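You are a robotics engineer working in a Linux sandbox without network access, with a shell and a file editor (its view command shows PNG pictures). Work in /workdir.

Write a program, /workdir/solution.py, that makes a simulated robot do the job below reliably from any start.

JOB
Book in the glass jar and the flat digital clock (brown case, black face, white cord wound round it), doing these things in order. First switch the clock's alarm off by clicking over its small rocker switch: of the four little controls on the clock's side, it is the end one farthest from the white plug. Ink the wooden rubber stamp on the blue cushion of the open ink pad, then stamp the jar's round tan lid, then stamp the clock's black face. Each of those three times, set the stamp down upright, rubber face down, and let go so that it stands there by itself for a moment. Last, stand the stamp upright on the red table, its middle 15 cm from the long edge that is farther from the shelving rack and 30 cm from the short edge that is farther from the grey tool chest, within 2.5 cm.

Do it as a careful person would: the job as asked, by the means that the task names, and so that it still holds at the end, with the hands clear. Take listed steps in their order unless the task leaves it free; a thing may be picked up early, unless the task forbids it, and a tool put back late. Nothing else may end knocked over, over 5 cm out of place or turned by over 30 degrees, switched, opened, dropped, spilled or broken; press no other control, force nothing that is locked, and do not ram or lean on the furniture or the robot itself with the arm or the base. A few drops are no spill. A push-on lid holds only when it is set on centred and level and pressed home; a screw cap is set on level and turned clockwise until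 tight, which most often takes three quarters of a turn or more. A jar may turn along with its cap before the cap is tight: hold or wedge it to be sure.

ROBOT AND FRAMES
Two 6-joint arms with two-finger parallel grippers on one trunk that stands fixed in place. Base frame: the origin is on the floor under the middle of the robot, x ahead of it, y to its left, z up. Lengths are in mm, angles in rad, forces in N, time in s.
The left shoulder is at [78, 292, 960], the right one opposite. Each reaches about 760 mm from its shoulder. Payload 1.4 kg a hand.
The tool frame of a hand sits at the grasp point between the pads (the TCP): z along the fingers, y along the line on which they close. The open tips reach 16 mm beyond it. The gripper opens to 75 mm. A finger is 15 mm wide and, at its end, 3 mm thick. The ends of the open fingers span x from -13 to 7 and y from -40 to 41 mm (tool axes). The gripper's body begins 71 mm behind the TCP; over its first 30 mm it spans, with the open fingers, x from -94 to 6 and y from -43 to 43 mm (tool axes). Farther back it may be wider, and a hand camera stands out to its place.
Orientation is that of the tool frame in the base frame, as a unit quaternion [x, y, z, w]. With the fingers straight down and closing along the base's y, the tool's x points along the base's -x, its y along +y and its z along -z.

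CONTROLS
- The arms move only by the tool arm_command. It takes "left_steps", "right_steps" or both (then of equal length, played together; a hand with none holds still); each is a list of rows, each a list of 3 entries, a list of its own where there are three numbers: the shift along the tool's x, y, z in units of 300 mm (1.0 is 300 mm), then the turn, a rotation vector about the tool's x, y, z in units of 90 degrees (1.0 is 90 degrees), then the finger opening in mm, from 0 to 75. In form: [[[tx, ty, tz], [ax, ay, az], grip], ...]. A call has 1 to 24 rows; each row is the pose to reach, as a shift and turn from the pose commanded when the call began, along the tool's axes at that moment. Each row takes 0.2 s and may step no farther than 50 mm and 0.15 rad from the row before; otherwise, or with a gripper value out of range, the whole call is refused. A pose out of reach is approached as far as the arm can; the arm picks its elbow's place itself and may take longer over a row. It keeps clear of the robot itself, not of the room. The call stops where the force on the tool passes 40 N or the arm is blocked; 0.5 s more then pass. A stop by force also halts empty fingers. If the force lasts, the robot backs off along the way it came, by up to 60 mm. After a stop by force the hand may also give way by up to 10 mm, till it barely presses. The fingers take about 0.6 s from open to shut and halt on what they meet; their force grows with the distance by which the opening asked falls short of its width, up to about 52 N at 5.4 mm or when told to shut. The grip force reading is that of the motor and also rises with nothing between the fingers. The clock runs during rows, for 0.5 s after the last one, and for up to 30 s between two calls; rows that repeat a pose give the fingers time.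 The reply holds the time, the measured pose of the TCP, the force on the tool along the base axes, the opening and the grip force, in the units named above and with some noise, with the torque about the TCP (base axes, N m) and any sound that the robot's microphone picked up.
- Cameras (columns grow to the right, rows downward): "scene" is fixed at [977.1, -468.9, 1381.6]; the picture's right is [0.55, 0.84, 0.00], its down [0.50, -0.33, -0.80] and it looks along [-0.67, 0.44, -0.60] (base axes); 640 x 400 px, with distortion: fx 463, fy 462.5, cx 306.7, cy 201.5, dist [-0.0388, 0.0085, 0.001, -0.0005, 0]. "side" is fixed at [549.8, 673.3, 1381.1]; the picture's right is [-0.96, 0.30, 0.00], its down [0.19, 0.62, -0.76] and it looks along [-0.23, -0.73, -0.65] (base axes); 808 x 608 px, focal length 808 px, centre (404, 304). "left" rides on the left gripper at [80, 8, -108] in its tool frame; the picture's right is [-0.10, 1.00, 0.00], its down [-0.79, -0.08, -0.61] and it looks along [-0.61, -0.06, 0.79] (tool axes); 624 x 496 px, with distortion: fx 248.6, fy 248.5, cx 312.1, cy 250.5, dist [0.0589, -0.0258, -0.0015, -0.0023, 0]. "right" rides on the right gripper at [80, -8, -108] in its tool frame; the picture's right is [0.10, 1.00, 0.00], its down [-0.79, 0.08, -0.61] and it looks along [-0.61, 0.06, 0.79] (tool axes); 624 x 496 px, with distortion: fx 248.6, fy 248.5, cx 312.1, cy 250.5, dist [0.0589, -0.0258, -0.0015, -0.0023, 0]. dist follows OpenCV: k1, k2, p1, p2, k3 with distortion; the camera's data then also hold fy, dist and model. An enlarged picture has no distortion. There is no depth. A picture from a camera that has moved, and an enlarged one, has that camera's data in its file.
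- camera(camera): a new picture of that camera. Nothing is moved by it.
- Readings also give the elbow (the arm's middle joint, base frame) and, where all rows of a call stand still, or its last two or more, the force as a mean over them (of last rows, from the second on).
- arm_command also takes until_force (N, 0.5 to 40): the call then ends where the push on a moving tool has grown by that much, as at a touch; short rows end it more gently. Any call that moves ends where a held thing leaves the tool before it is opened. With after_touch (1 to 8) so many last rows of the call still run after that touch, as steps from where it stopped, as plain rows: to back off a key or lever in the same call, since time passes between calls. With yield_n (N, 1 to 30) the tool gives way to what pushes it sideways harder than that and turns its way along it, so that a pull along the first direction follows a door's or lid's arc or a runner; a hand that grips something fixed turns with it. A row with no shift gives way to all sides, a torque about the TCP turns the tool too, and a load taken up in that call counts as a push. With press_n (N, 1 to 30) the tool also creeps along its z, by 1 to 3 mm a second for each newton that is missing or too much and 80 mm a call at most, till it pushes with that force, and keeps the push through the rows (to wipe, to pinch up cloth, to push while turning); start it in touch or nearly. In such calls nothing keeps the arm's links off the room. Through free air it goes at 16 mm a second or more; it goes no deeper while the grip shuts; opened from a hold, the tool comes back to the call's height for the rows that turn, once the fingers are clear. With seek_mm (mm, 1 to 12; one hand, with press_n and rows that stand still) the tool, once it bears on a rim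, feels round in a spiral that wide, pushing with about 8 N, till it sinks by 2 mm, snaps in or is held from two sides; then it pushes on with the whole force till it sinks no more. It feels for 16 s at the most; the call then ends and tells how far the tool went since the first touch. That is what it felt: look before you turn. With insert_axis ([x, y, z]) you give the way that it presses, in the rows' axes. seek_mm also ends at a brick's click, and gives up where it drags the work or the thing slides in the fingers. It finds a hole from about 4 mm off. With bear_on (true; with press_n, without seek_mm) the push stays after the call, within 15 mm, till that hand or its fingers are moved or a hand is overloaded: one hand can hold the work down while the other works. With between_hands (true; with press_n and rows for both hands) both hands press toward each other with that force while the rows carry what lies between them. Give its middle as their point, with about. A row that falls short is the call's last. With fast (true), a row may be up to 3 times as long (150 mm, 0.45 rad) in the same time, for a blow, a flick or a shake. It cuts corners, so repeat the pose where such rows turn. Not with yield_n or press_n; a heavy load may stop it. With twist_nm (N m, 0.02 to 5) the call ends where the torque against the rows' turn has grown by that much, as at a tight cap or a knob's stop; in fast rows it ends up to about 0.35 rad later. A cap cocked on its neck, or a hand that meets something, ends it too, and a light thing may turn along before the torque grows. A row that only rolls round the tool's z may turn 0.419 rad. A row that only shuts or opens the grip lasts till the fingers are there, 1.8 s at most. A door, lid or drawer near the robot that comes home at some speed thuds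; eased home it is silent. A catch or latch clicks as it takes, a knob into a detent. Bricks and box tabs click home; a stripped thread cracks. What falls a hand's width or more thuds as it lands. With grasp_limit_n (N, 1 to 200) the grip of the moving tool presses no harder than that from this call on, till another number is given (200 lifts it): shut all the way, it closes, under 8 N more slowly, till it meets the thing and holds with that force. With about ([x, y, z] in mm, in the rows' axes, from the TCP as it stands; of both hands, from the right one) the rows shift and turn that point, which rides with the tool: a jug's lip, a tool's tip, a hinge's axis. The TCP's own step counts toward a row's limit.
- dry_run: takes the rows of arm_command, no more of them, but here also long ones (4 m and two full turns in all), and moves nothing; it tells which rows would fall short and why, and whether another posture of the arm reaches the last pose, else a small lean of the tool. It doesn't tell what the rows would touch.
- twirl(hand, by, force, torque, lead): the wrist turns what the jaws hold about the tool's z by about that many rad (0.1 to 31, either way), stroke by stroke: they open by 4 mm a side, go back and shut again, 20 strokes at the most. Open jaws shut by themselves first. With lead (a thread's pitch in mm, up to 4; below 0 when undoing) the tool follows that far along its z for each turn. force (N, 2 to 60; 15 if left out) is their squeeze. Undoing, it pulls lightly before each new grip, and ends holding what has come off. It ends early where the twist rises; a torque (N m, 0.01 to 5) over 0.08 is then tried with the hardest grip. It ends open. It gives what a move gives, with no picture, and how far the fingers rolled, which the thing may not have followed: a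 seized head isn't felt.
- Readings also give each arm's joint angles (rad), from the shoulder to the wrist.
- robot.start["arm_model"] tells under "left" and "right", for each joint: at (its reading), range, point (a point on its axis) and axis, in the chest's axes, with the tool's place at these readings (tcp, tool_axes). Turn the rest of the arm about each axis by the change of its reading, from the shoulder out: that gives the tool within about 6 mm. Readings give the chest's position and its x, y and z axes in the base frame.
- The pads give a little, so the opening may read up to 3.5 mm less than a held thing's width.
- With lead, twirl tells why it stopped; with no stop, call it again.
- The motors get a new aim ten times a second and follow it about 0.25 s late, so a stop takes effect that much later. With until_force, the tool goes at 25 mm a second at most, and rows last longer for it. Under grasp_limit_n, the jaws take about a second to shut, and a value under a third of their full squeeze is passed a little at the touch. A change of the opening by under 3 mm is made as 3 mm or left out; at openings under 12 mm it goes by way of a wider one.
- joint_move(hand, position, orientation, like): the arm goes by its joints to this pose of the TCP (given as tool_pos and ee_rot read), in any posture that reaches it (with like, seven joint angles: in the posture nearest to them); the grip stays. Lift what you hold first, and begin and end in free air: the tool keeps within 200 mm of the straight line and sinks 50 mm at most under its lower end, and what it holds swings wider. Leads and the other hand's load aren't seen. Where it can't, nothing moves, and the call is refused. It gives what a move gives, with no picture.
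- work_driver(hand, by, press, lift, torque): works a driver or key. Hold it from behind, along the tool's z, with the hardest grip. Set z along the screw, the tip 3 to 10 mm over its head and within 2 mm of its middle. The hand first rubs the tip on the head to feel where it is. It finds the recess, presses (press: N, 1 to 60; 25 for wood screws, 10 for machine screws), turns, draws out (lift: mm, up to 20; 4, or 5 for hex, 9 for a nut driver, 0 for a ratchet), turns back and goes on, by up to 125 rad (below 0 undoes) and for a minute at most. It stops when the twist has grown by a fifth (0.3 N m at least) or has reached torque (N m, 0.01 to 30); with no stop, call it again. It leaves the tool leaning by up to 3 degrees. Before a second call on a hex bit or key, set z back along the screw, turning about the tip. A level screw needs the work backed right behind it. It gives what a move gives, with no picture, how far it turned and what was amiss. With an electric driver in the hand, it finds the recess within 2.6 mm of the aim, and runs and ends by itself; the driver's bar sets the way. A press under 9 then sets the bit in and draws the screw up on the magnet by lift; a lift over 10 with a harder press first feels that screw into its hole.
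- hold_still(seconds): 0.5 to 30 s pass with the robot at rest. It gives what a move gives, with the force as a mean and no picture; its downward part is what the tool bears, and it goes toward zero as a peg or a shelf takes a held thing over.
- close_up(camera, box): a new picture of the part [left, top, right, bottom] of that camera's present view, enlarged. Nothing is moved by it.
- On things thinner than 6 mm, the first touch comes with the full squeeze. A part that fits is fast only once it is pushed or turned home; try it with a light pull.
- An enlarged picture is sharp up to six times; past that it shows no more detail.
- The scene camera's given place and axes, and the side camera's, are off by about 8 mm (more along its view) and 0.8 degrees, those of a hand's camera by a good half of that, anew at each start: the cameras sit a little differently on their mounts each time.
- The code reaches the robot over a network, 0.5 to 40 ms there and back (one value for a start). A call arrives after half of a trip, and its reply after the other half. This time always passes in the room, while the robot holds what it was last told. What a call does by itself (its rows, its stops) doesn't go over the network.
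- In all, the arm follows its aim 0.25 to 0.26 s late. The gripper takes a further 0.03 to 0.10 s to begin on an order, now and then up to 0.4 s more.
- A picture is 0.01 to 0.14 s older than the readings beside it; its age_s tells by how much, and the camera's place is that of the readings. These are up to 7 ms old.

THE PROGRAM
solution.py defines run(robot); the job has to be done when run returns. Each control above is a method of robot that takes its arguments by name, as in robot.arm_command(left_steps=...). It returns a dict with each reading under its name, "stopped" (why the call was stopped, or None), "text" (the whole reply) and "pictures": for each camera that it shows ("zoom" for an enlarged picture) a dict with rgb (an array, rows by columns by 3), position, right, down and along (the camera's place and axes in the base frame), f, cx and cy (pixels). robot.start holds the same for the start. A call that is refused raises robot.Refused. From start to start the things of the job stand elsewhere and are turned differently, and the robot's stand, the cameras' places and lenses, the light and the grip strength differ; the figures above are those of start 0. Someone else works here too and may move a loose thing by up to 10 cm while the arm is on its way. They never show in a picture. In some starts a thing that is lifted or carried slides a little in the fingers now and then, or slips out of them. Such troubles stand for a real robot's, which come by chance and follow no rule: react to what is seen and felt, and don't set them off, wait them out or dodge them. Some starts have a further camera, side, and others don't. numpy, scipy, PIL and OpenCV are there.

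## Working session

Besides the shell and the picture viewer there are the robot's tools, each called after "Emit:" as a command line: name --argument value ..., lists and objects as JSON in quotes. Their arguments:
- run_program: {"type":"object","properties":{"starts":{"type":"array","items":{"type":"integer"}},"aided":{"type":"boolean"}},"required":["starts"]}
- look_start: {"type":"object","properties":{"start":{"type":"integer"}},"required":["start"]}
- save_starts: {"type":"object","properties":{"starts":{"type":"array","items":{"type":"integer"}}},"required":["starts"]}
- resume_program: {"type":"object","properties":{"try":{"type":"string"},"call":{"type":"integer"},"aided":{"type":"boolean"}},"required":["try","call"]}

Start 0 reads:
time: 0.0
left_tool_pos: [277.1, 186.8, 1013.7]
left_ee_rot: [0.0, 1.0, -0.001, 0.001]
left_wrist_force: [-0.5, -0.2, -0.8]
left_wrist_torque: [0.01, 0.01, -0.02]
left_grip_width: 75.0
left_finger_force: 0.1
left_joint angles: [0.41, 0.052, 0.0, 1.637, 1.449, 1.571, 0.41]
left_elbow: [91.0, 287.0, 1224.0]
right_tool_pos: [285.7, -430.6, 1011.6]
right_ee_rot: [0.001, 1.0, -0.006, 0.001]
right_wrist_force: [0.2, 0.5, -0.1]
right_wrist_torque: [0.02, -0.03, -0.01]
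right_grip_width: 75.0
right_finger_force: 0.0
right_joint angles: [-0.445, 0.105, 0.0, 1.59, 1.44, 1.581, -0.443]
right_elbow: [103.0, -320.0, 1223.1]
chest position: [-0.1, 0.2, 960.0]
chest axes: [[1.0, 0.0002, 0.0], [-0.0002, 1.0, 0.0], [0.0, 0.0, 1.0]]
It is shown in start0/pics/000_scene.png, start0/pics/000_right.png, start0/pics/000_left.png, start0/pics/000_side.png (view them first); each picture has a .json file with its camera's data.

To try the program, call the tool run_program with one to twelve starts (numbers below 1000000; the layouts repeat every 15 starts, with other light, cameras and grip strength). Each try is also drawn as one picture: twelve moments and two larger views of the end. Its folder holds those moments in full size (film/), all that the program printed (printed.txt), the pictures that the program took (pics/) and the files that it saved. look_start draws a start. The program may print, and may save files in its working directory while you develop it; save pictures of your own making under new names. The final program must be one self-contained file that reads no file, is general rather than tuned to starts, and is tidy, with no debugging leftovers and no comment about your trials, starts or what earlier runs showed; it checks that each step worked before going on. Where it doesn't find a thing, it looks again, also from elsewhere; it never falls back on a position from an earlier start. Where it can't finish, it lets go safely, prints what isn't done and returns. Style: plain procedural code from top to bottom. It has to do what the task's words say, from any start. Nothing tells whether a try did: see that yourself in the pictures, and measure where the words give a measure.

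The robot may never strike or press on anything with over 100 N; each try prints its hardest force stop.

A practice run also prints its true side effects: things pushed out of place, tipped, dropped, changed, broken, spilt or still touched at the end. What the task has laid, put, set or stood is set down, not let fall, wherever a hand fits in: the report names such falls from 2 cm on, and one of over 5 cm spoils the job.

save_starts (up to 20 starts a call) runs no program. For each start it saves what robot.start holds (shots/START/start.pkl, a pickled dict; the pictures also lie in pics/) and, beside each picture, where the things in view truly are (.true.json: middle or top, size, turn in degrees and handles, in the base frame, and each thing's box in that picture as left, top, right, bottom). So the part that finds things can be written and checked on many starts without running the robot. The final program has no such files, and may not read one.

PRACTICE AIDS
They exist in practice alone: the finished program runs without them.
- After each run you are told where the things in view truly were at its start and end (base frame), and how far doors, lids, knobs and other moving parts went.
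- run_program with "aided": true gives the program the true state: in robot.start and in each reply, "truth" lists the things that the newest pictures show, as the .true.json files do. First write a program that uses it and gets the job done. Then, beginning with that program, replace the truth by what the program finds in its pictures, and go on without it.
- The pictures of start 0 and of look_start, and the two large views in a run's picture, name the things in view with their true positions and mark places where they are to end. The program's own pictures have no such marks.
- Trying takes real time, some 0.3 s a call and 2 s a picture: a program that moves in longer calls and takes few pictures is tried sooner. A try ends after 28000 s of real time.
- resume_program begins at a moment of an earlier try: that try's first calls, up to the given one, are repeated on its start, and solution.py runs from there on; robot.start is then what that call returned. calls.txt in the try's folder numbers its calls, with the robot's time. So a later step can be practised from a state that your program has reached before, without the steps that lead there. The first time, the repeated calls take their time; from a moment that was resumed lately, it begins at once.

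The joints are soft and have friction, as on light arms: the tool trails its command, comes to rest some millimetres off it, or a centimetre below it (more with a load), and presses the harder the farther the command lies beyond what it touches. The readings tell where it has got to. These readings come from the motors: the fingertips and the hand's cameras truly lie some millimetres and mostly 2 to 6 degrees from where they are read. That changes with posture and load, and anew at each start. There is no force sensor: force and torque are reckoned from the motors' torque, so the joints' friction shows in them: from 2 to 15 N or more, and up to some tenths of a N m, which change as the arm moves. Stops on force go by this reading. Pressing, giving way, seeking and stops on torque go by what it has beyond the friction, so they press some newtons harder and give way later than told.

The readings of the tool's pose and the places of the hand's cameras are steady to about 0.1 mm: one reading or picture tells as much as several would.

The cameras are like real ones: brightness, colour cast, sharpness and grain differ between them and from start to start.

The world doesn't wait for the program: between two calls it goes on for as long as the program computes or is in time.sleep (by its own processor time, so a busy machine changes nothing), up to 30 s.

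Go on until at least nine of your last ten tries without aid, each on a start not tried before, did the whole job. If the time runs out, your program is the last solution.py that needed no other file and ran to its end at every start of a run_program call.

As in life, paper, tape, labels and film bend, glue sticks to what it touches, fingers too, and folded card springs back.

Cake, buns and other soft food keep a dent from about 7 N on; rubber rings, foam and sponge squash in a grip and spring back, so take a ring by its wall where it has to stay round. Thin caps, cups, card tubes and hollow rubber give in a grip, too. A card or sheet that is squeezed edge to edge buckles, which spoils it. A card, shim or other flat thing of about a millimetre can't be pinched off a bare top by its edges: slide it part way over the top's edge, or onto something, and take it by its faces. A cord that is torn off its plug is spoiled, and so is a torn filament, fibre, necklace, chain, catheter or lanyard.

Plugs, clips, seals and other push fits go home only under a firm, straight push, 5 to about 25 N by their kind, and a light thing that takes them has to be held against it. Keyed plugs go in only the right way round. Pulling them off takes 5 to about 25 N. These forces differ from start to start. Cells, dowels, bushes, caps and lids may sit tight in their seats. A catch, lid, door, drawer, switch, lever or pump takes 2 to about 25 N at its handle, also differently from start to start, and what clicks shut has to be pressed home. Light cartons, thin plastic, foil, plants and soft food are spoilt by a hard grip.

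```bash
cd /workdir; ls -laR . | head -50; nproc; free -g; python3 -c "import cv2, scipy, numpy; print(cv2.__version__, scipy.__version__, numpy.__version__)"; pip list 2>/dev/null
```

```text
.:
total 16
drwxr-xr-x  4 agent agent 4096 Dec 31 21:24 .
drwxr-xr-x 22 root  root  4096 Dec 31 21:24 ..
drwxr-xr-x  2 agent agent 4096 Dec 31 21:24 pics
drwxr-xr-x  3 agent agent 4096 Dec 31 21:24 start0

./pics:
total 8
drwxr-xr-x 2 agent agent 4096 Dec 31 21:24 .
drwxr-xr-x 4 agent agent 4096 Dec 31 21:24 ..

./start0:
total 12
drwxr-xr-x 3 agent agent 4096 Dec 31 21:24 .
drwxr-xr-x 4 agent agent 4096 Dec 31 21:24 ..
drwxr-xr-x 2 agent agent 4096 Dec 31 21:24 pics

./start0/pics:
total 1788
drwxr-xr-x 2 agent agent   4096 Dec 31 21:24 .
drwxr-xr-x 3 agent agent   4096 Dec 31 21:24 ..
-rw-r--r-- 1 agent agent    278 Jan  1  1970 000_left.json
-rw-r--r-- 1 agent agent 456653 Jan  1  1970 000_left.png
-rw-r--r-- 1 agent agent    276 Jan  1  1970 000_right.json
-rw-r--r-- 1 agent agent 352542 Jan  1  1970 000_right.png
-rw-r--r-- 1 agent agent    273 Jan  1  1970 000_scene.json
-rw-r--r-- 1 agent agent 332476 Jan  1  1970 000_scene.png
-rw-r--r-- 1 agent agent    196 Jan  1  1970 000_side.json
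-rw-r--r-- 1 agent agent 652990 Jan  1  1970 000_side.png
2
               total        used        free      shared  buff/cache   available
Mem:               3           0           3           0           0           3
Swap:              0           0           0
4.12.0 1.16.1 2.3.5
```

View /workdir/start0/pics/000_scene.png

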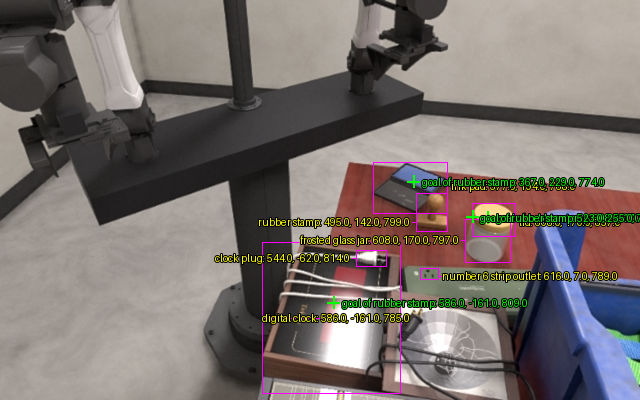

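View /workdir/start0/pics/000_right.png

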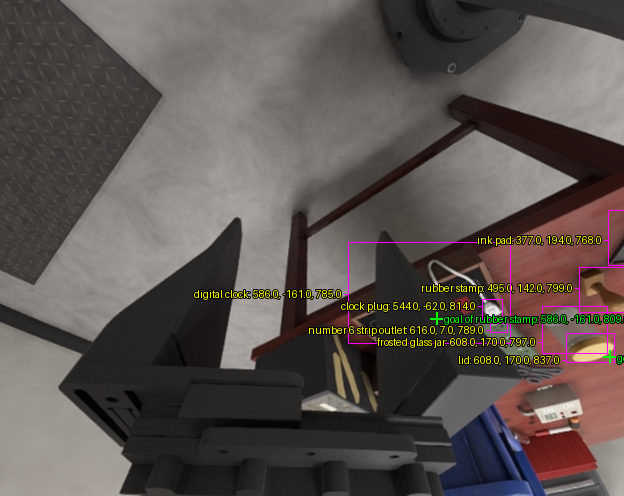

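View /workdir/start0/pics/000_left.png

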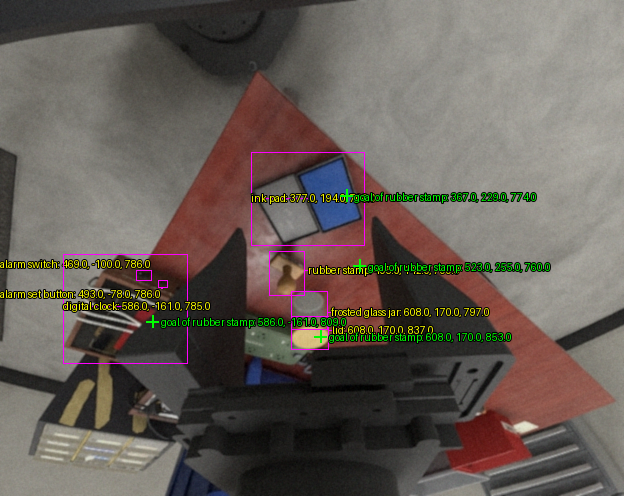

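View /workdir/start0/pics/000_side.png

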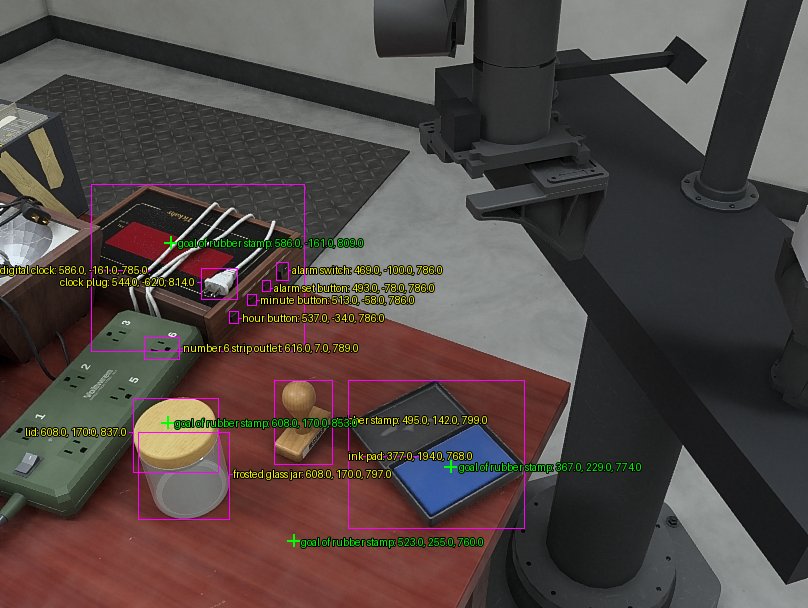

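Emit:
save_starts --starts '[0,1,2,3,4,5,6,7,8,9,10,11,12,13,14,15,16,17,18,19]'

```text
shots/0: start.pkl, pics/000_scene.true.json, pics/000_right.true.json, pics/000_left.true.json, pics/000_side.true.json
shots/1: start.pkl, pics/000_scene.true.json, pics/000_right.true.json, pics/000_left.true.json, pics/000_side.true.json
shots/2: start.pkl, pics/000_scene.true.json, pics/000_right.true.json, pics/000_left.true.json, pics/000_side.true.json
shots/3: start.pkl, pics/000_scene.true.json, pics/000_right.true.json, pics/000_left.true.json, pics/000_side.true.json
shots/4: start.pkl, pics/000_scene.true.json, pics/000_right.true.json, pics/000_left.true.json, pics/000_side.true.json
shots/5: start.pkl, pics/000_scene.true.json, pics/000_right.true.json, pics/000_left.true.json, pics/000_side.true.json
shots/6: start.pkl, pics/000_scene.true.json, pics/000_right.true.json, pics/000_left.true.json, pics/000_side.true.json
shots/7: start.pkl, pics/000_scene.true.json, pics/000_right.true.json, pics/000_left.true.json, pics/000_side.true.json
shots/8: start.pkl, pics/000_scene.true.json, pics/000_right.true.json, pics/000_left.true.json, pics/000_side.true.json
shots/9: start.pkl, pics/000_scene.true.json, pics/000_right.true.json, pics/000_left.true.json, pics/000_side.true.json
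shots/10: start.pkl, pics/000_scene.true.json, pics/000_right.true.json, pics/000_left.true.json, pics/000_side.true.json
shots/11: start.pkl, pics/000_scene.true.json, pics/000_right.true.json, pics/000_left.true.json, pics/000_side.true.json
shots/12: start.pkl, pics/000_scene.true.json, pics/000_right.true.json, pics/000_left.true.json, pics/000_side.true.json
shots/13: start.pkl, pics/000_scene.true.json, pics/000_right.true.json, pics/000_left.true.json, pics/000_side.true.json
shots/14: start.pkl, pics/000_scene.true.json, pics/000_right.true.json, pics/000_left.true.json, pics/000_side.true.json
shots/15: start.pkl, pics/000_scene.true.json, pics/000_right.true.json, pics/000_left.true.json, pics/000_side.true.json
shots/16: start.pkl, pics/000_scene.true.json, pics/000_right.true.json, pics/000_left.true.json, pics/000_side.true.json
shots/17: start.pkl, pics/000_scene.true.json, pics/000_right.true.json, pics/000_left.true.json, pics/000_side.true.json
shots/18: start.pkl, pics/000_scene.true.json, pics/000_right.true.json, pics/000_left.true.json, pics/000_side.true.json
shots/19: start.pkl, pics/000_scene.true.json, pics/000_right.true.json, pics/000_left.true.json, pics/000_side.true.json
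```

```bash
cd /workdir; cat > tab.py <<'E'
import json,glob,pickle,sys
import numpy as np
def truth(s):
    T={}
    for f in glob.glob(f'shots/{s}/pics/*.true.json'):
        for t in json.load(open(f))['things']:
            n=t['name']+('_top' if 'top' in t and t['name']=='ink pad' else '')
            T[n]=t
    return T
if __name__=='__main__':
  for s in range(20):
    T=truth(s)
    st=pickle.load(open(f'shots/{s}/start.pkl','rb'))
    print('==',s,list(st['pictures']),st['left_tool_pos'],st['right_tool_pos'], st['pictures']['scene']['position'], st['pictures']['side']['position'])
    for n,t in sorted(T.items()):
        if 'button' in n: continue
        print('   ',n,t.get('centre',t.get('top')),t.get('size',''),t.get('yaw',''),t.get('handles',''),t.get('now',''))
E
python3 tab.py
```

```text
== 0 ['scene', 'right', 'left', 'side'] [277.1, 186.8, 1013.7] [285.7, -430.6, 1011.6] [ 977.1 -468.9 1381.6] [ 549.8  673.3 1381.1]
    alarm switch [469.0, -100.0, 786.0]   [[464.0, -104.0, 786.0]] 12.0
    clock plug [544.0, -62.0, 814.0] [29.0, 16.0, 51.0] -42.0  
    digital clock [586.0, -161.0, 785.0] [178.0, 246.0, 50.0] -135.0  
    frosted glass jar [608.0, 170.0, 797.0] [70.0, 70.0, 74.0] -135.0  
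    ink pad [377.0, 194.0, 768.0] [110.0, 144.0, 16.0] -163.0  
    ink pad_top [367.0, 229.0, 774.0] [96.0, 58.0] -163.0  
    lid [608.0, 170.0, 837.0] [70.0, 70.0, 25.0] -135.0  
    number 6 strip outlet [616.0, 7.0, 789.0]    -0.0
    red table [1115.0, 386.0, 760.0] [1578.0, 911.0] -135.0  
    rubber stamp [495.0, 142.0, 799.0] [62.0, 32.0, 78.0] -135.0 [[495.0, 142.0, 821.0]] 
== 1 ['scene', 'right', 'left', 'side'] [291.0, 160.2, 1014.0] [305.5, -131.5, 1013.6] [1048.   106.6 1498.6] [ 800.2 -512.8 1498.1]
    alarm switch [469.0, -100.0, 786.0]   [[464.0, -104.0, 786.0]] 12.0
    clock cord [562.0, -140.0, 792.0]    
    clock plug [544.0, -62.0, 814.0] [29.0, 16.0, 51.0] -42.0  
    digital clock [586.0, -161.0, 785.0] [178.0, 246.0, 50.0] -135.0  
    flash rate dial [684.0, -149.0, 838.0]   [[683.0, -150.0, 838.0]] 0.0
    frosted glass jar [608.0, 170.0, 797.0] [70.0, 70.0, 74.0] -135.0  
    ink pad [423.0, 33.0, 768.0] [110.0, 144.0, 16.0] 70.0  
    ink pad_top [457.0, 20.0, 774.0] [96.0, 58.0] 70.0  
    lid [608.0, 170.0, 837.0] [70.0, 70.0, 25.0] -135.0  
    number 3 strip outlet [663.0, -28.0, 789.0]    -0.0
    number 6 strip outlet [616.0, 7.0, 789.0]    -0.0
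    red table [1115.0, 386.0, 760.0] [1578.0, 911.0] -135.0  
    rubber stamp [495.0, 142.0, 799.0] [62.0, 32.0, 78.0] -135.0 [[495.0, 142.0, 821.0]] 
== 2 ['scene', 'right', 'left', 'side'] [301.7, 145.7, 1014.6] [282.4, -434.7, 1012.4] [ 562.2 -602.1 1580.9] [1009.5  473.  1836.7]
    alarm switch [469.0, -100.0, 786.0]   [[464.0, -104.0, 786.0]] 12.0
    clock cord [562.0, -141.0, 792.0]    
    clock plug [544.0, -62.0, 814.0] [29.0, 16.0, 51.0] -42.0  
    digital clock [586.0, -161.0, 785.0] [178.0, 246.0, 50.0] -135.0  
    frosted glass jar [608.0, 170.0, 797.0] [70.0, 70.0, 74.0] -135.0  
    ink pad [363.0, 189.0, 768.0] [110.0, 144.0, 16.0] -40.0  
    ink pad_top [340.0, 162.0, 774.0] [96.0, 58.0] -40.0  
    lid [608.0, 170.0, 837.0] [70.0, 70.0, 25.0] -135.0  
    number 5 strip outlet [659.0, 64.0, 789.0]    -0.0
    number 6 strip outlet [616.0, 7.0, 789.0]    -0.0
    red table [1115.0, 386.0, 760.0] [1578.0, 911.0] -135.0  
    rubber stamp [495.0, 141.0, 799.0] [62.0, 32.0, 78.0] -135.0 [[495.0, 141.0, 821.0]] 
== 3 ['scene', 'right', 'left', 'side'] [295.3, 149.8, 1013.8] [265.9, -456.5, 1012.3] [1057.4 -180.8 1493.8] [ 562.1 -566.9 1638.2]
    alarm switch [505.0, -136.0, 786.0]   [[499.0, -140.0, 786.0]] 12.0
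    clock plug [579.0, -97.0, 814.0] [29.0, 16.0, 51.0] -42.0  
    digital clock [621.0, -196.0, 785.0] [178.0, 246.0, 50.0] -135.0  
    frosted glass jar [643.0, 134.0, 797.0] [70.0, 70.0, 74.0] -135.0  
    ink pad [449.0, -9.0, 768.0] [110.0, 144.0, 16.0] -138.0  
    ink pad_top [425.0, 18.0, 774.0] [96.0, 58.0] -138.0  
    lid [643.0, 134.0, 837.0] [70.0, 70.0, 25.0] -135.0  
    red table [1150.0, 350.0, 760.0] [1578.0, 911.0] -135.0  
    rubber stamp [530.0, 106.0, 799.0] [62.0, 32.0, 78.0] -135.0 [[530.0, 106.0, 821.0]] 
== 4 ['scene', 'right', 'left', 'side'] [322.1, 229.9, 1014.2] [292.9, -418.7, 1009.6] [ 809.8 -883.6 1683.6] [ 938.1 -217.4 1568.8]
    alarm switch [434.0, -65.0, 786.0]   [[428.0, -69.0, 786.0]] 12.0
    clock plug [509.0, -26.0, 814.0] [29.0, 16.0, 51.0] -42.0  
    digital clock [551.0, -126.0, 785.0] [178.0, 246.0, 50.0] -135.0  
    frosted glass jar [573.0, 205.0, 797.0] [70.0, 70.0, 74.0] -135.0  
    ink pad [312.0, 179.0, 768.0] [110.0, 144.0, 16.0] 45.0  
    ink pad_top [338.0, 154.0, 774.0] [96.0, 58.0] 45.0  
    lid [573.0, 205.0, 837.0] [70.0, 70.0, 25.0] -135.0  
    number 4 strip outlet [666.0, 157.0, 789.0]    -0.0
    number 5 strip outlet [624.0, 99.0, 789.0]    -0.0
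    number 6 strip outlet [581.0, 42.0, 789.0]    -0.0
    power strip [649.0, 85.0, 779.0] [241.0, 105.0, 38.0] -127.0  
    red table [1079.0, 421.0, 760.0] [1578.0, 911.0] -135.0  
    rubber stamp [460.0, 177.0, 799.0] [62.0, 32.0, 78.0] -135.0 [[460.0, 177.0, 821.0]] 
== 5 ['scene', 'right', 'left', 'side'] [290.8, 164.5, 1013.8] [285.4, -428.9, 1013.6] [ 763.3 -438.1 1643.8] [ 862.9  319.4 1588.8]
    alarm switch [505.0, -65.0, 786.0]   [[499.0, -69.0, 786.0]] 12.0
    clock plug [579.0, -27.0, 814.0] [29.0, 16.0, 51.0] -42.0  
    digital clock [621.0, -126.0, 785.0] [178.0, 246.0, 50.0] -135.0  
    frosted glass jar [643.0, 205.0, 797.0] [70.0, 70.0, 74.0] -135.0  
    ink pad [420.0, 97.0, 768.0] [110.0, 144.0, 16.0] -15.0  
    ink pad_top [411.0, 63.0, 774.0] [96.0, 58.0] -15.0  
    lid [643.0, 205.0, 837.0] [70.0, 70.0, 25.0] -135.0  
    number 6 strip outlet [652.0, 42.0, 789.0]    -0.0
    red table [1150.0, 421.0, 760.0] [1578.0, 911.0] -135.0  
    rubber stamp [530.0, 177.0, 799.0] [62.0, 32.0, 78.0] -135.0 [[530.0, 177.0, 821.0]] 
== 6 ['scene', 'right', 'left', 'side'] [304.8, 138.3, 1014.1] [278.0, -440.6, 1009.5] [ 689.8  415.3 1571.7] [ 551.  -619.6 1572.7]
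    alarm switch [469.0, -100.0, 786.0]   [[464.0, -104.0, 786.0]] 12.0
    clock cord [562.0, -140.0, 792.0]    
    clock plug [544.0, -62.0, 814.0] [29.0, 16.0, 51.0] -42.0  
    digital clock [586.0, -161.0, 785.0] [178.0, 246.0, 50.0] -135.0  
    frosted glass jar [608.0, 170.0, 797.0] [70.0, 70.0, 74.0] -135.0  
    ink pad [370.0, 85.0, 768.0] [110.0, 144.0, 16.0] -45.0  
    ink pad_top [344.0, 60.0, 774.0] [96.0, 58.0] -45.0  
    lid [608.0, 170.0, 837.0] [70.0, 70.0, 25.0] -135.0  
    number 5 strip outlet [659.0, 64.0, 789.0]    -0.0
    number 6 strip outlet [616.0, 7.0, 789.0]    -0.0
    red table [1115.0, 386.0, 760.0] [1578.0, 911.0] -135.0  
    rubber stamp [495.0, 142.0, 799.0] [62.0, 32.0, 78.0] -135.0 [[495.0, 142.0, 821.0]] 
== 7 ['scene', 'right', 'left', 'side'] [322.8, 225.9, 1014.1] [286.3, -429.6, 1012.2] [ 297.  -569.  1626.7] [ 888.1  211.4 1625.6]
    alarm switch [505.0, -65.0, 786.0]   [[499.0, -69.0, 786.0]] 12.0
    clock plug [579.0, -26.0, 814.0] [29.0, 16.0, 51.0] -42.0  
    digital clock [621.0, -126.0, 785.0] [178.0, 246.0, 50.0] -135.0  
    frosted glass jar [643.0, 205.0, 797.0] [70.0, 70.0, 74.0] -135.0  
    ink pad [454.0, 71.0, 768.0] [110.0, 144.0, 16.0] 122.0  
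    ink pad_top [485.0, 90.0, 774.0] [96.0, 58.0] 122.0  
    lid [643.0, 205.0, 837.0] [70.0, 70.0, 25.0] -135.0  
    number 6 strip outlet [652.0, 42.0, 789.0]    -0.0
    red table [1150.0, 421.0, 760.0] [1578.0, 911.0] -135.0  
    rubber stamp [530.0, 177.0, 799.0] [62.0, 32.0, 78.0] -135.0 [[530.0, 177.0, 821.0]] 
== 8 ['scene', 'right', 'left', 'side'] [278.3, 185.5, 1013.5] [280.2, -436.3, 1012.3] [ 517.3 -659.1 1523.9] [1228.6 -168.5 1758.3]
    alarm switch [399.0, -100.0, 786.0]   [[393.0, -104.0, 786.0]] 12.0
    clock plug [473.0, -62.0, 814.0] [29.0, 16.0, 51.0] -42.0  
    digital clock [515.0, -161.0, 785.0] [178.0, 246.0, 50.0] -135.0  
    frosted glass jar [537.0, 170.0, 797.0] [70.0, 70.0, 74.0] -135.0  
    ink pad [290.0, 75.0, 768.0] [110.0, 144.0, 16.0] 58.0  
    ink pad_top [321.0, 56.0, 774.0] [96.0, 58.0] 58.0  
    lid [537.0, 170.0, 837.0] [70.0, 70.0, 25.0] -135.0  
    number 4 strip outlet [631.0, 121.0, 789.0]    -0.0
    number 5 strip outlet [588.0, 64.0, 789.0]    -0.0
    number 6 strip outlet [546.0, 7.0, 789.0]    -0.0
    red table [1044.0, 386.0, 760.0] [1578.0, 911.0] -135.0  
    rubber stamp [424.0, 142.0, 799.0] [62.0, 32.0, 78.0] -135.0 [[424.0, 142.0, 821.0]] 
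    upright masking tape strip [650.0, -319.0, 862.0] [30.0, 84.0, 1.0] -132.0  
== 9 ['scene', 'right', 'left', 'side'] [318.9, 234.9, 1013.4] [398.0, -301.1, 884.4] [1073.8 -497.2 1763.4] [ 771.1  476.5 1521. ]
    alarm switch [434.0, -65.0, 786.0]   [[428.0, -69.0, 786.0]] 12.0
    clock cord [527.0, -105.0, 792.0]    
    clock plug [509.0, -27.0, 814.0] [29.0, 16.0, 51.0] -42.0  
    digital clock [551.0, -126.0, 785.0] [178.0, 246.0, 50.0] -135.0  
    flash rate dial [649.0, -113.0, 838.0]   [[648.0, -114.0, 838.0]] 0.0
    front right parts drawer [710.0, -294.0, 839.0]   [[735.0, -316.0, 913.0]] -0.0
    ink pad [318.0, 205.0, 768.0] [110.0, 144.0, 16.0] 103.0  
    ink pad_top [353.0, 213.0, 774.0] [96.0, 58.0] 103.0  
    lid [573.0, 205.0, 837.0] [70.0, 70.0, 25.0] -135.0  
    long slanted masking tape strip [705.0, -261.0, 829.0] [77.0, 138.0, 6.0] -132.0  
    red table [1079.0, 421.0, 760.0] [1578.0, 911.0] -135.0  
    rubber stamp [460.0, 177.0, 799.0] [62.0, 32.0, 78.0] -135.0 [[460.0, 177.0, 821.0]] 
    upright masking tape strip [686.0, -284.0, 862.0] [30.0, 84.0, 1.0] -132.0  
== 10 ['scene', 'right', 'left', 'side'] [302.3, 138.6, 1014.9] [268.6, -452.0, 1012.1] [ 761.3 -659.2 1413.5] [ 510.2  577.8 1412.8]
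    alarm switch [434.0, -136.0, 786.0]   [[428.0, -140.0, 786.0]] 12.0
    clock cord [527.0, -176.0, 792.0]    
    clock plug [509.0, -97.0, 814.0] [29.0, 16.0, 51.0] -42.0  
    digital clock [551.0, -196.0, 785.0] [178.0, 246.0, 50.0] -135.0  
    frosted glass jar [573.0, 134.0, 797.0] [70.0, 70.0, 74.0] -135.0  
    ink pad [340.0, 45.0, 768.0] [110.0, 144.0, 16.0] 131.0  
    ink pad_top [367.0, 69.0, 774.0] [96.0, 58.0] 131.0  
    lid [573.0, 134.0, 837.0] [70.0, 70.0, 25.0] -135.0  
    number 4 strip outlet [666.0, 86.0, 789.0]    -0.0
    number 5 strip outlet [624.0, 29.0, 789.0]    -0.0
    number 6 strip outlet [581.0, -29.0, 789.0]    -0.0
    red table [1079.0, 350.0, 760.0] [1578.0, 911.0] -135.0  
    rubber stamp [460.0, 106.0, 799.0] [62.0, 32.0, 78.0] -135.0 [[460.0, 106.0, 821.0]] 
== 11 ['scene', 'right', 'left', 'side'] [275.7, 187.6, 1013.7] [289.0, -419.6, 1010.9] [1083.6  -91.6 1420.6] [ 704.5  596.7 1419.7]
    alarm switch [434.0, -65.0, 786.0]   [[428.0, -69.0, 786.0]] 12.0
    clock cord [527.0, -105.0, 792.0]    
    clock plug [509.0, -27.0, 814.0] [29.0, 16.0, 51.0] -42.0  
    digital clock [551.0, -126.0, 785.0] [178.0, 246.0, 50.0] -135.0  
    frosted glass jar [573.0, 205.0, 797.0] [70.0, 70.0, 74.0] -135.0  
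    ink pad [324.0, 98.0, 768.0] [110.0, 144.0, 16.0] -128.0  
    ink pad_top [295.0, 120.0, 774.0] [96.0, 58.0] -128.0  
    lid [573.0, 205.0, 837.0] [70.0, 70.0, 25.0] -135.0  
    number 5 strip outlet [624.0, 99.0, 789.0]    -0.0
    number 6 strip outlet [581.0, 42.0, 789.0]    -0.0
    red table [1079.0, 421.0, 760.0] [1578.0, 911.0] -135.0  
    rubber stamp [460.0, 177.0, 799.0] [62.0, 32.0, 78.0] -135.0 [[460.0, 177.0, 821.0]] 
    upright masking tape strip [686.0, -284.0, 862.0] [30.0, 84.0, 1.0] -132.0  
== 12 ['scene', 'right', 'left', 'side'] [278.8, 185.3, 1013.5] [279.4, -436.4, 1010.1] [  99.4 -464.7 1624.2] [ 902.   -11.3 1624.2]
    alarm switch [469.0, -100.0, 786.0]   [[464.0, -104.0, 786.0]] 12.0
    clock plug [544.0, -62.0, 814.0] [29.0, 16.0, 51.0] -42.0  
    digital clock [586.0, -161.0, 785.0] [178.0, 246.0, 50.0] -135.0  
    frosted glass jar [608.0, 170.0, 797.0] [70.0, 70.0, 74.0] -135.0  
    ink pad [385.0, 75.0, 768.0] [110.0, 144.0, 16.0] -161.0  
    ink pad_top [373.0, 109.0, 774.0] [96.0, 58.0] -161.0  
    lid [608.0, 170.0, 837.0] [70.0, 70.0, 25.0] -135.0  
    number 6 strip outlet [616.0, 7.0, 789.0]    -0.0
    red table [1115.0, 386.0, 760.0] [1578.0, 911.0] -135.0  
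    rubber stamp [495.0, 142.0, 799.0] [62.0, 32.0, 78.0] -135.0 [[495.0, 142.0, 821.0]] 
== 13 ['scene', 'right', 'left', 'side'] [251.8, 103.4, 1014.2] [272.2, -455.5, 1012.5] [1034.3 -139.2 1455.5] [1105.2  538.4 1635.4]
    alarm switch [434.0, -136.0, 786.0]   [[428.0, -140.0, 786.0]] 12.0
    clock cord [527.0, -176.0, 792.0]    
    clock plug [509.0, -97.0, 814.0] [29.0, 16.0, 51.0] -42.0  
    digital clock [551.0, -196.0, 785.0] [178.0, 246.0, 50.0] -135.0  
    frosted glass jar [573.0, 134.0, 797.0] [70.0, 70.0, 74.0] -135.0  
    ink pad [337.0, 43.0, 768.0] [110.0, 144.0, 16.0] -166.0  
    ink pad_top [328.0, 78.0, 774.0] [96.0, 58.0] -166.0  
    lid [573.0, 134.0, 837.0] [70.0, 70.0, 25.0] -135.0  
    number 5 strip outlet [624.0, 29.0, 789.0]    -0.0
    number 6 strip outlet [581.0, -29.0, 789.0]    -0.0
    red table [1079.0, 351.0, 760.0] [1578.0, 911.0] -135.0  
    rubber stamp [460.0, 106.0, 799.0] [62.0, 32.0, 78.0] -135.0 [[460.0, 106.0, 821.0]] 
== 14 ['scene', 'right', 'left', 'side'] [304.2, 134.7, 1014.7] [278.1, -442.5, 1010.9] [ 912.1  118.9 1595.9] [ 388.5 -618.  1596.4]
    alarm switch [469.0, -100.0, 786.0]   [[464.0, -104.0, 786.0]] 12.0
    clock cord [562.0, -140.0, 792.0]    
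    clock plug [544.0, -62.0, 814.0] [29.0, 16.0, 51.0] -42.0  
    digital clock [586.0, -161.0, 785.0] [178.0, 246.0, 50.0] -135.0  
    frosted glass jar [608.0, 170.0, 797.0] [70.0, 70.0, 74.0] -135.0  
    ink pad [424.0, 22.0, 768.0] [110.0, 144.0, 16.0] 148.0  
    ink pad_top [443.0, 53.0, 774.0] [96.0, 58.0] 148.0  
    lid [608.0, 170.0, 837.0] [70.0, 70.0, 25.0] -135.0  
    number 5 strip outlet [659.0, 64.0, 789.0]    -0.0
    number 6 strip outlet [616.0, 7.0, 789.0]    -0.0
    red table [1115.0, 386.0, 760.0] [1578.0, 911.0] -135.0  
    rubber stamp [495.0, 142.0, 799.0] [62.0, 32.0, 78.0] -135.0 [[495.0, 142.0, 821.0]] 
== 15 ['scene', 'right', 'left', 'side'] [341.1, 254.5, 1014.2] [285.8, -430.5, 1011.4] [ 888.2 -516.3 1442.8] [ 603.8  546.9 1527.4]
    alarm switch [469.0, -100.0, 786.0]   [[464.0, -104.0, 786.0]] 12.0
    clock plug [544.0, -62.0, 814.0] [29.0, 16.0, 51.0] -42.0  
    digital clock [586.0, -161.0, 785.0] [178.0, 246.0, 50.0] -135.0  
    frosted glass jar [608.0, 170.0, 797.0] [70.0, 70.0, 74.0] -135.0  
    ink pad [377.0, 194.0, 768.0] [110.0, 144.0, 16.0] -163.0  
    ink pad_top [367.0, 229.0, 774.0] [96.0, 58.0] -163.0  
    lid [608.0, 170.0, 837.0] [70.0, 70.0, 25.0] -135.0  
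    number 4 strip outlet [702.0, 121.0, 789.0]    -0.0
    number 5 strip outlet [659.0, 64.0, 789.0]    -0.0
    number 6 strip outlet [616.0, 7.0, 789.0]    -0.0
    red table [1115.0, 386.0, 760.0] [1578.0, 911.0] -135.0  
    rubber stamp [495.0, 142.0, 799.0] [62.0, 32.0, 78.0] -135.0 [[495.0, 142.0, 821.0]] 
== 16 ['scene', 'right', 'left', 'side'] [278.8, 181.4, 1013.7] [274.8, -443.3, 1010.3] [ 964.6 -210.7 1565.4] [ 764.2  418.6 1530.9]
    alarm switch [469.0, -100.0, 786.0]   [[464.0, -104.0, 786.0]] 12.0
    clock plug [544.0, -62.0, 814.0] [29.0, 16.0, 51.0] -42.0  
    digital clock [586.0, -161.0, 785.0] [178.0, 246.0, 50.0] -135.0  
    frosted glass jar [608.0, 170.0, 797.0] [70.0, 70.0, 74.0] -135.0  
    ink pad [423.0, 32.0, 768.0] [110.0, 144.0, 16.0] 70.0  
    ink pad_top [457.0, 20.0, 774.0] [96.0, 58.0] 70.0  
    lid [608.0, 170.0, 837.0] [70.0, 70.0, 25.0] -135.0  
    number 6 strip outlet [616.0, 7.0, 789.0]    -0.0
    red table [1115.0, 386.0, 760.0] [1578.0, 911.0] -135.0  
    rubber stamp [495.0, 141.0, 799.0] [62.0, 32.0, 78.0] -135.0 [[495.0, 141.0, 821.0]] 
== 17 ['scene', 'right', 'left', 'side'] [319.4, 234.8, 1014.4] [282.7, -434.9, 1012.3] [ 964.5  -67.4 1579.8] [ 594.4 -592.5 1579.6]
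    alarm switch [469.0, -100.0, 786.0]   [[464.0, -104.0, 786.0]] 12.0
    clock plug [544.0, -62.0, 814.0] [29.0, 16.0, 51.0] -42.0  
    digital clock [586.0, -161.0, 785.0] [178.0, 246.0, 50.0] -135.0  
    frosted glass jar [608.0, 170.0, 797.0] [70.0, 70.0, 74.0] -135.0  
    ink pad [363.0, 189.0, 768.0] [110.0, 144.0, 16.0] -40.0  
    ink pad_top [340.0, 162.0, 774.0] [96.0, 58.0] -40.0  
    lid [608.0, 170.0, 837.0] [70.0, 70.0, 25.0] -135.0  
    number 5 strip outlet [659.0, 64.0, 789.0]    -0.0
    number 6 strip outlet [616.0, 7.0, 789.0]    -0.0
    red table [1115.0, 386.0, 760.0] [1578.0, 911.0] -135.0  
    rubber stamp [495.0, 141.0, 799.0] [62.0, 32.0, 78.0] -135.0 [[495.0, 141.0, 821.0]] 
== 18 ['scene', 'right', 'left', 'side'] [298.4, 148.5, 1012.9] [265.8, -456.4, 1011.7] [ 783.2  505.4 1381. ] [1013.8 -447.  1439.2]
    alarm switch [505.0, -136.0, 786.0]   [[499.0, -140.0, 786.0]] 12.0
    clock plug [579.0, -97.0, 814.0] [29.0, 16.0, 51.0] -42.0  
    digital clock [621.0, -196.0, 785.0] [178.0, 246.0, 50.0] -135.0  
    frosted glass jar [643.0, 134.0, 797.0] [70.0, 70.0, 74.0] -135.0  
    ink pad [449.0, -9.0, 768.0] [110.0, 144.0, 16.0] -138.0  
    ink pad_top [425.0, 18.0, 774.0] [96.0, 58.0] -138.0  
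    lid [643.0, 134.0, 837.0] [70.0, 70.0, 25.0] -135.0  
    red table [1150.0, 350.0, 760.0] [1578.0, 911.0] -135.0  
    rubber stamp [530.0, 106.0, 799.0] [62.0, 32.0, 78.0] -135.0 [[530.0, 106.0, 821.0]] 
== 19 ['scene', 'right', 'left', 'side'] [320.1, 231.1, 1014.3] [290.7, -417.1, 1009.8] [ 985.9  -91.7 1545.4] [ 563.5 -627.5 1533. ]
    alarm switch [434.0, -65.0, 786.0]   [[428.0, -69.0, 786.0]] 12.0
    clock plug [509.0, -27.0, 814.0] [29.0, 16.0, 51.0] -42.0  
    digital clock [551.0, -126.0, 785.0] [178.0, 246.0, 50.0] -135.0  
    frosted glass jar [573.0, 205.0, 797.0] [70.0, 70.0, 74.0] -135.0  
    ink pad [312.0, 179.0, 768.0] [110.0, 144.0, 16.0] 45.0  
    ink pad_top [338.0, 153.0, 774.0] [96.0, 58.0] 45.0  
    lid [573.0, 205.0, 837.0] [70.0, 70.0, 25.0] -135.0  
    number 4 strip outlet [666.0, 157.0, 789.0]    -0.0
    number 5 strip outlet [624.0, 99.0, 789.0]    -0.0
    number 6 strip outlet [581.0, 42.0, 789.0]    -0.0
    power strip [649.0, 84.0, 779.0] [241.0, 105.0, 38.0] -127.0  
    red table [1079.0, 421.0, 760.0] [1578.0, 911.0] -135.0  
    rubber stamp [460.0, 177.0, 799.0] [62.0, 32.0, 78.0] -135.0 [[460.0, 177.0, 821.0]] 
```

```bash
cd /workdir; mkdir -p v; cat > sheet.py <<'E'
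import sys,cv2,numpy as np
def sheet(files,out,cols=3,w=None,labels=None):
    ims=[cv2.imread(f) if isinstance(f,str) else f for f in files]
    if w: ims=[cv2.resize(i,(w,int(i.shape[0]*w/i.shape[1])),interpolation=cv2.INTER_AREA if w<i.shape[1] else cv2.INTER_CUBIC) for i in ims]
    H=max(i.shape[0] for i in ims);W=max(i.shape[1] for i in ims)
    rows=(len(ims)+cols-1)//cols
    S=np.zeros((rows*H,cols*W,3),np.uint8)
    for k,i in enumerate(ims):
        r,c=divmod(k,cols);S[r*H:r*H+i.shape[0],c*W:c*W+i.shape[1]]=i
        if labels: cv2.putText(S,str(labels[k]),(c*W+4,r*H+16),0,0.5,(0,255,255),1)
    cv2.imwrite(out,S)
if __name__=='__main__':
    sheet(sys.argv[4:],sys.argv[1],int(sys.argv[2]),int(sys.argv[3]) or None,[f.split('/')[-3][-10:]+'/'+f.split('/')[-1] for f in sys.argv[4:]])
E
python3 sheet.py v/a.png 3 0 $(for s in 1 2 3 4 5 6 7 8 9; do echo shots/$s/pics/000_scene.png; done)
python3 sheet.py v/b.png 3 0 $(for s in 1 3 4 8 9 13; do echo shots/$s/pics/000_left.png; done)
python3 sheet.py v/c.png 3 640 $(for s in 2 3 4 8 9 13; do echo shots/$s/pics/000_side.png; done)
```

```text
(no output)
```

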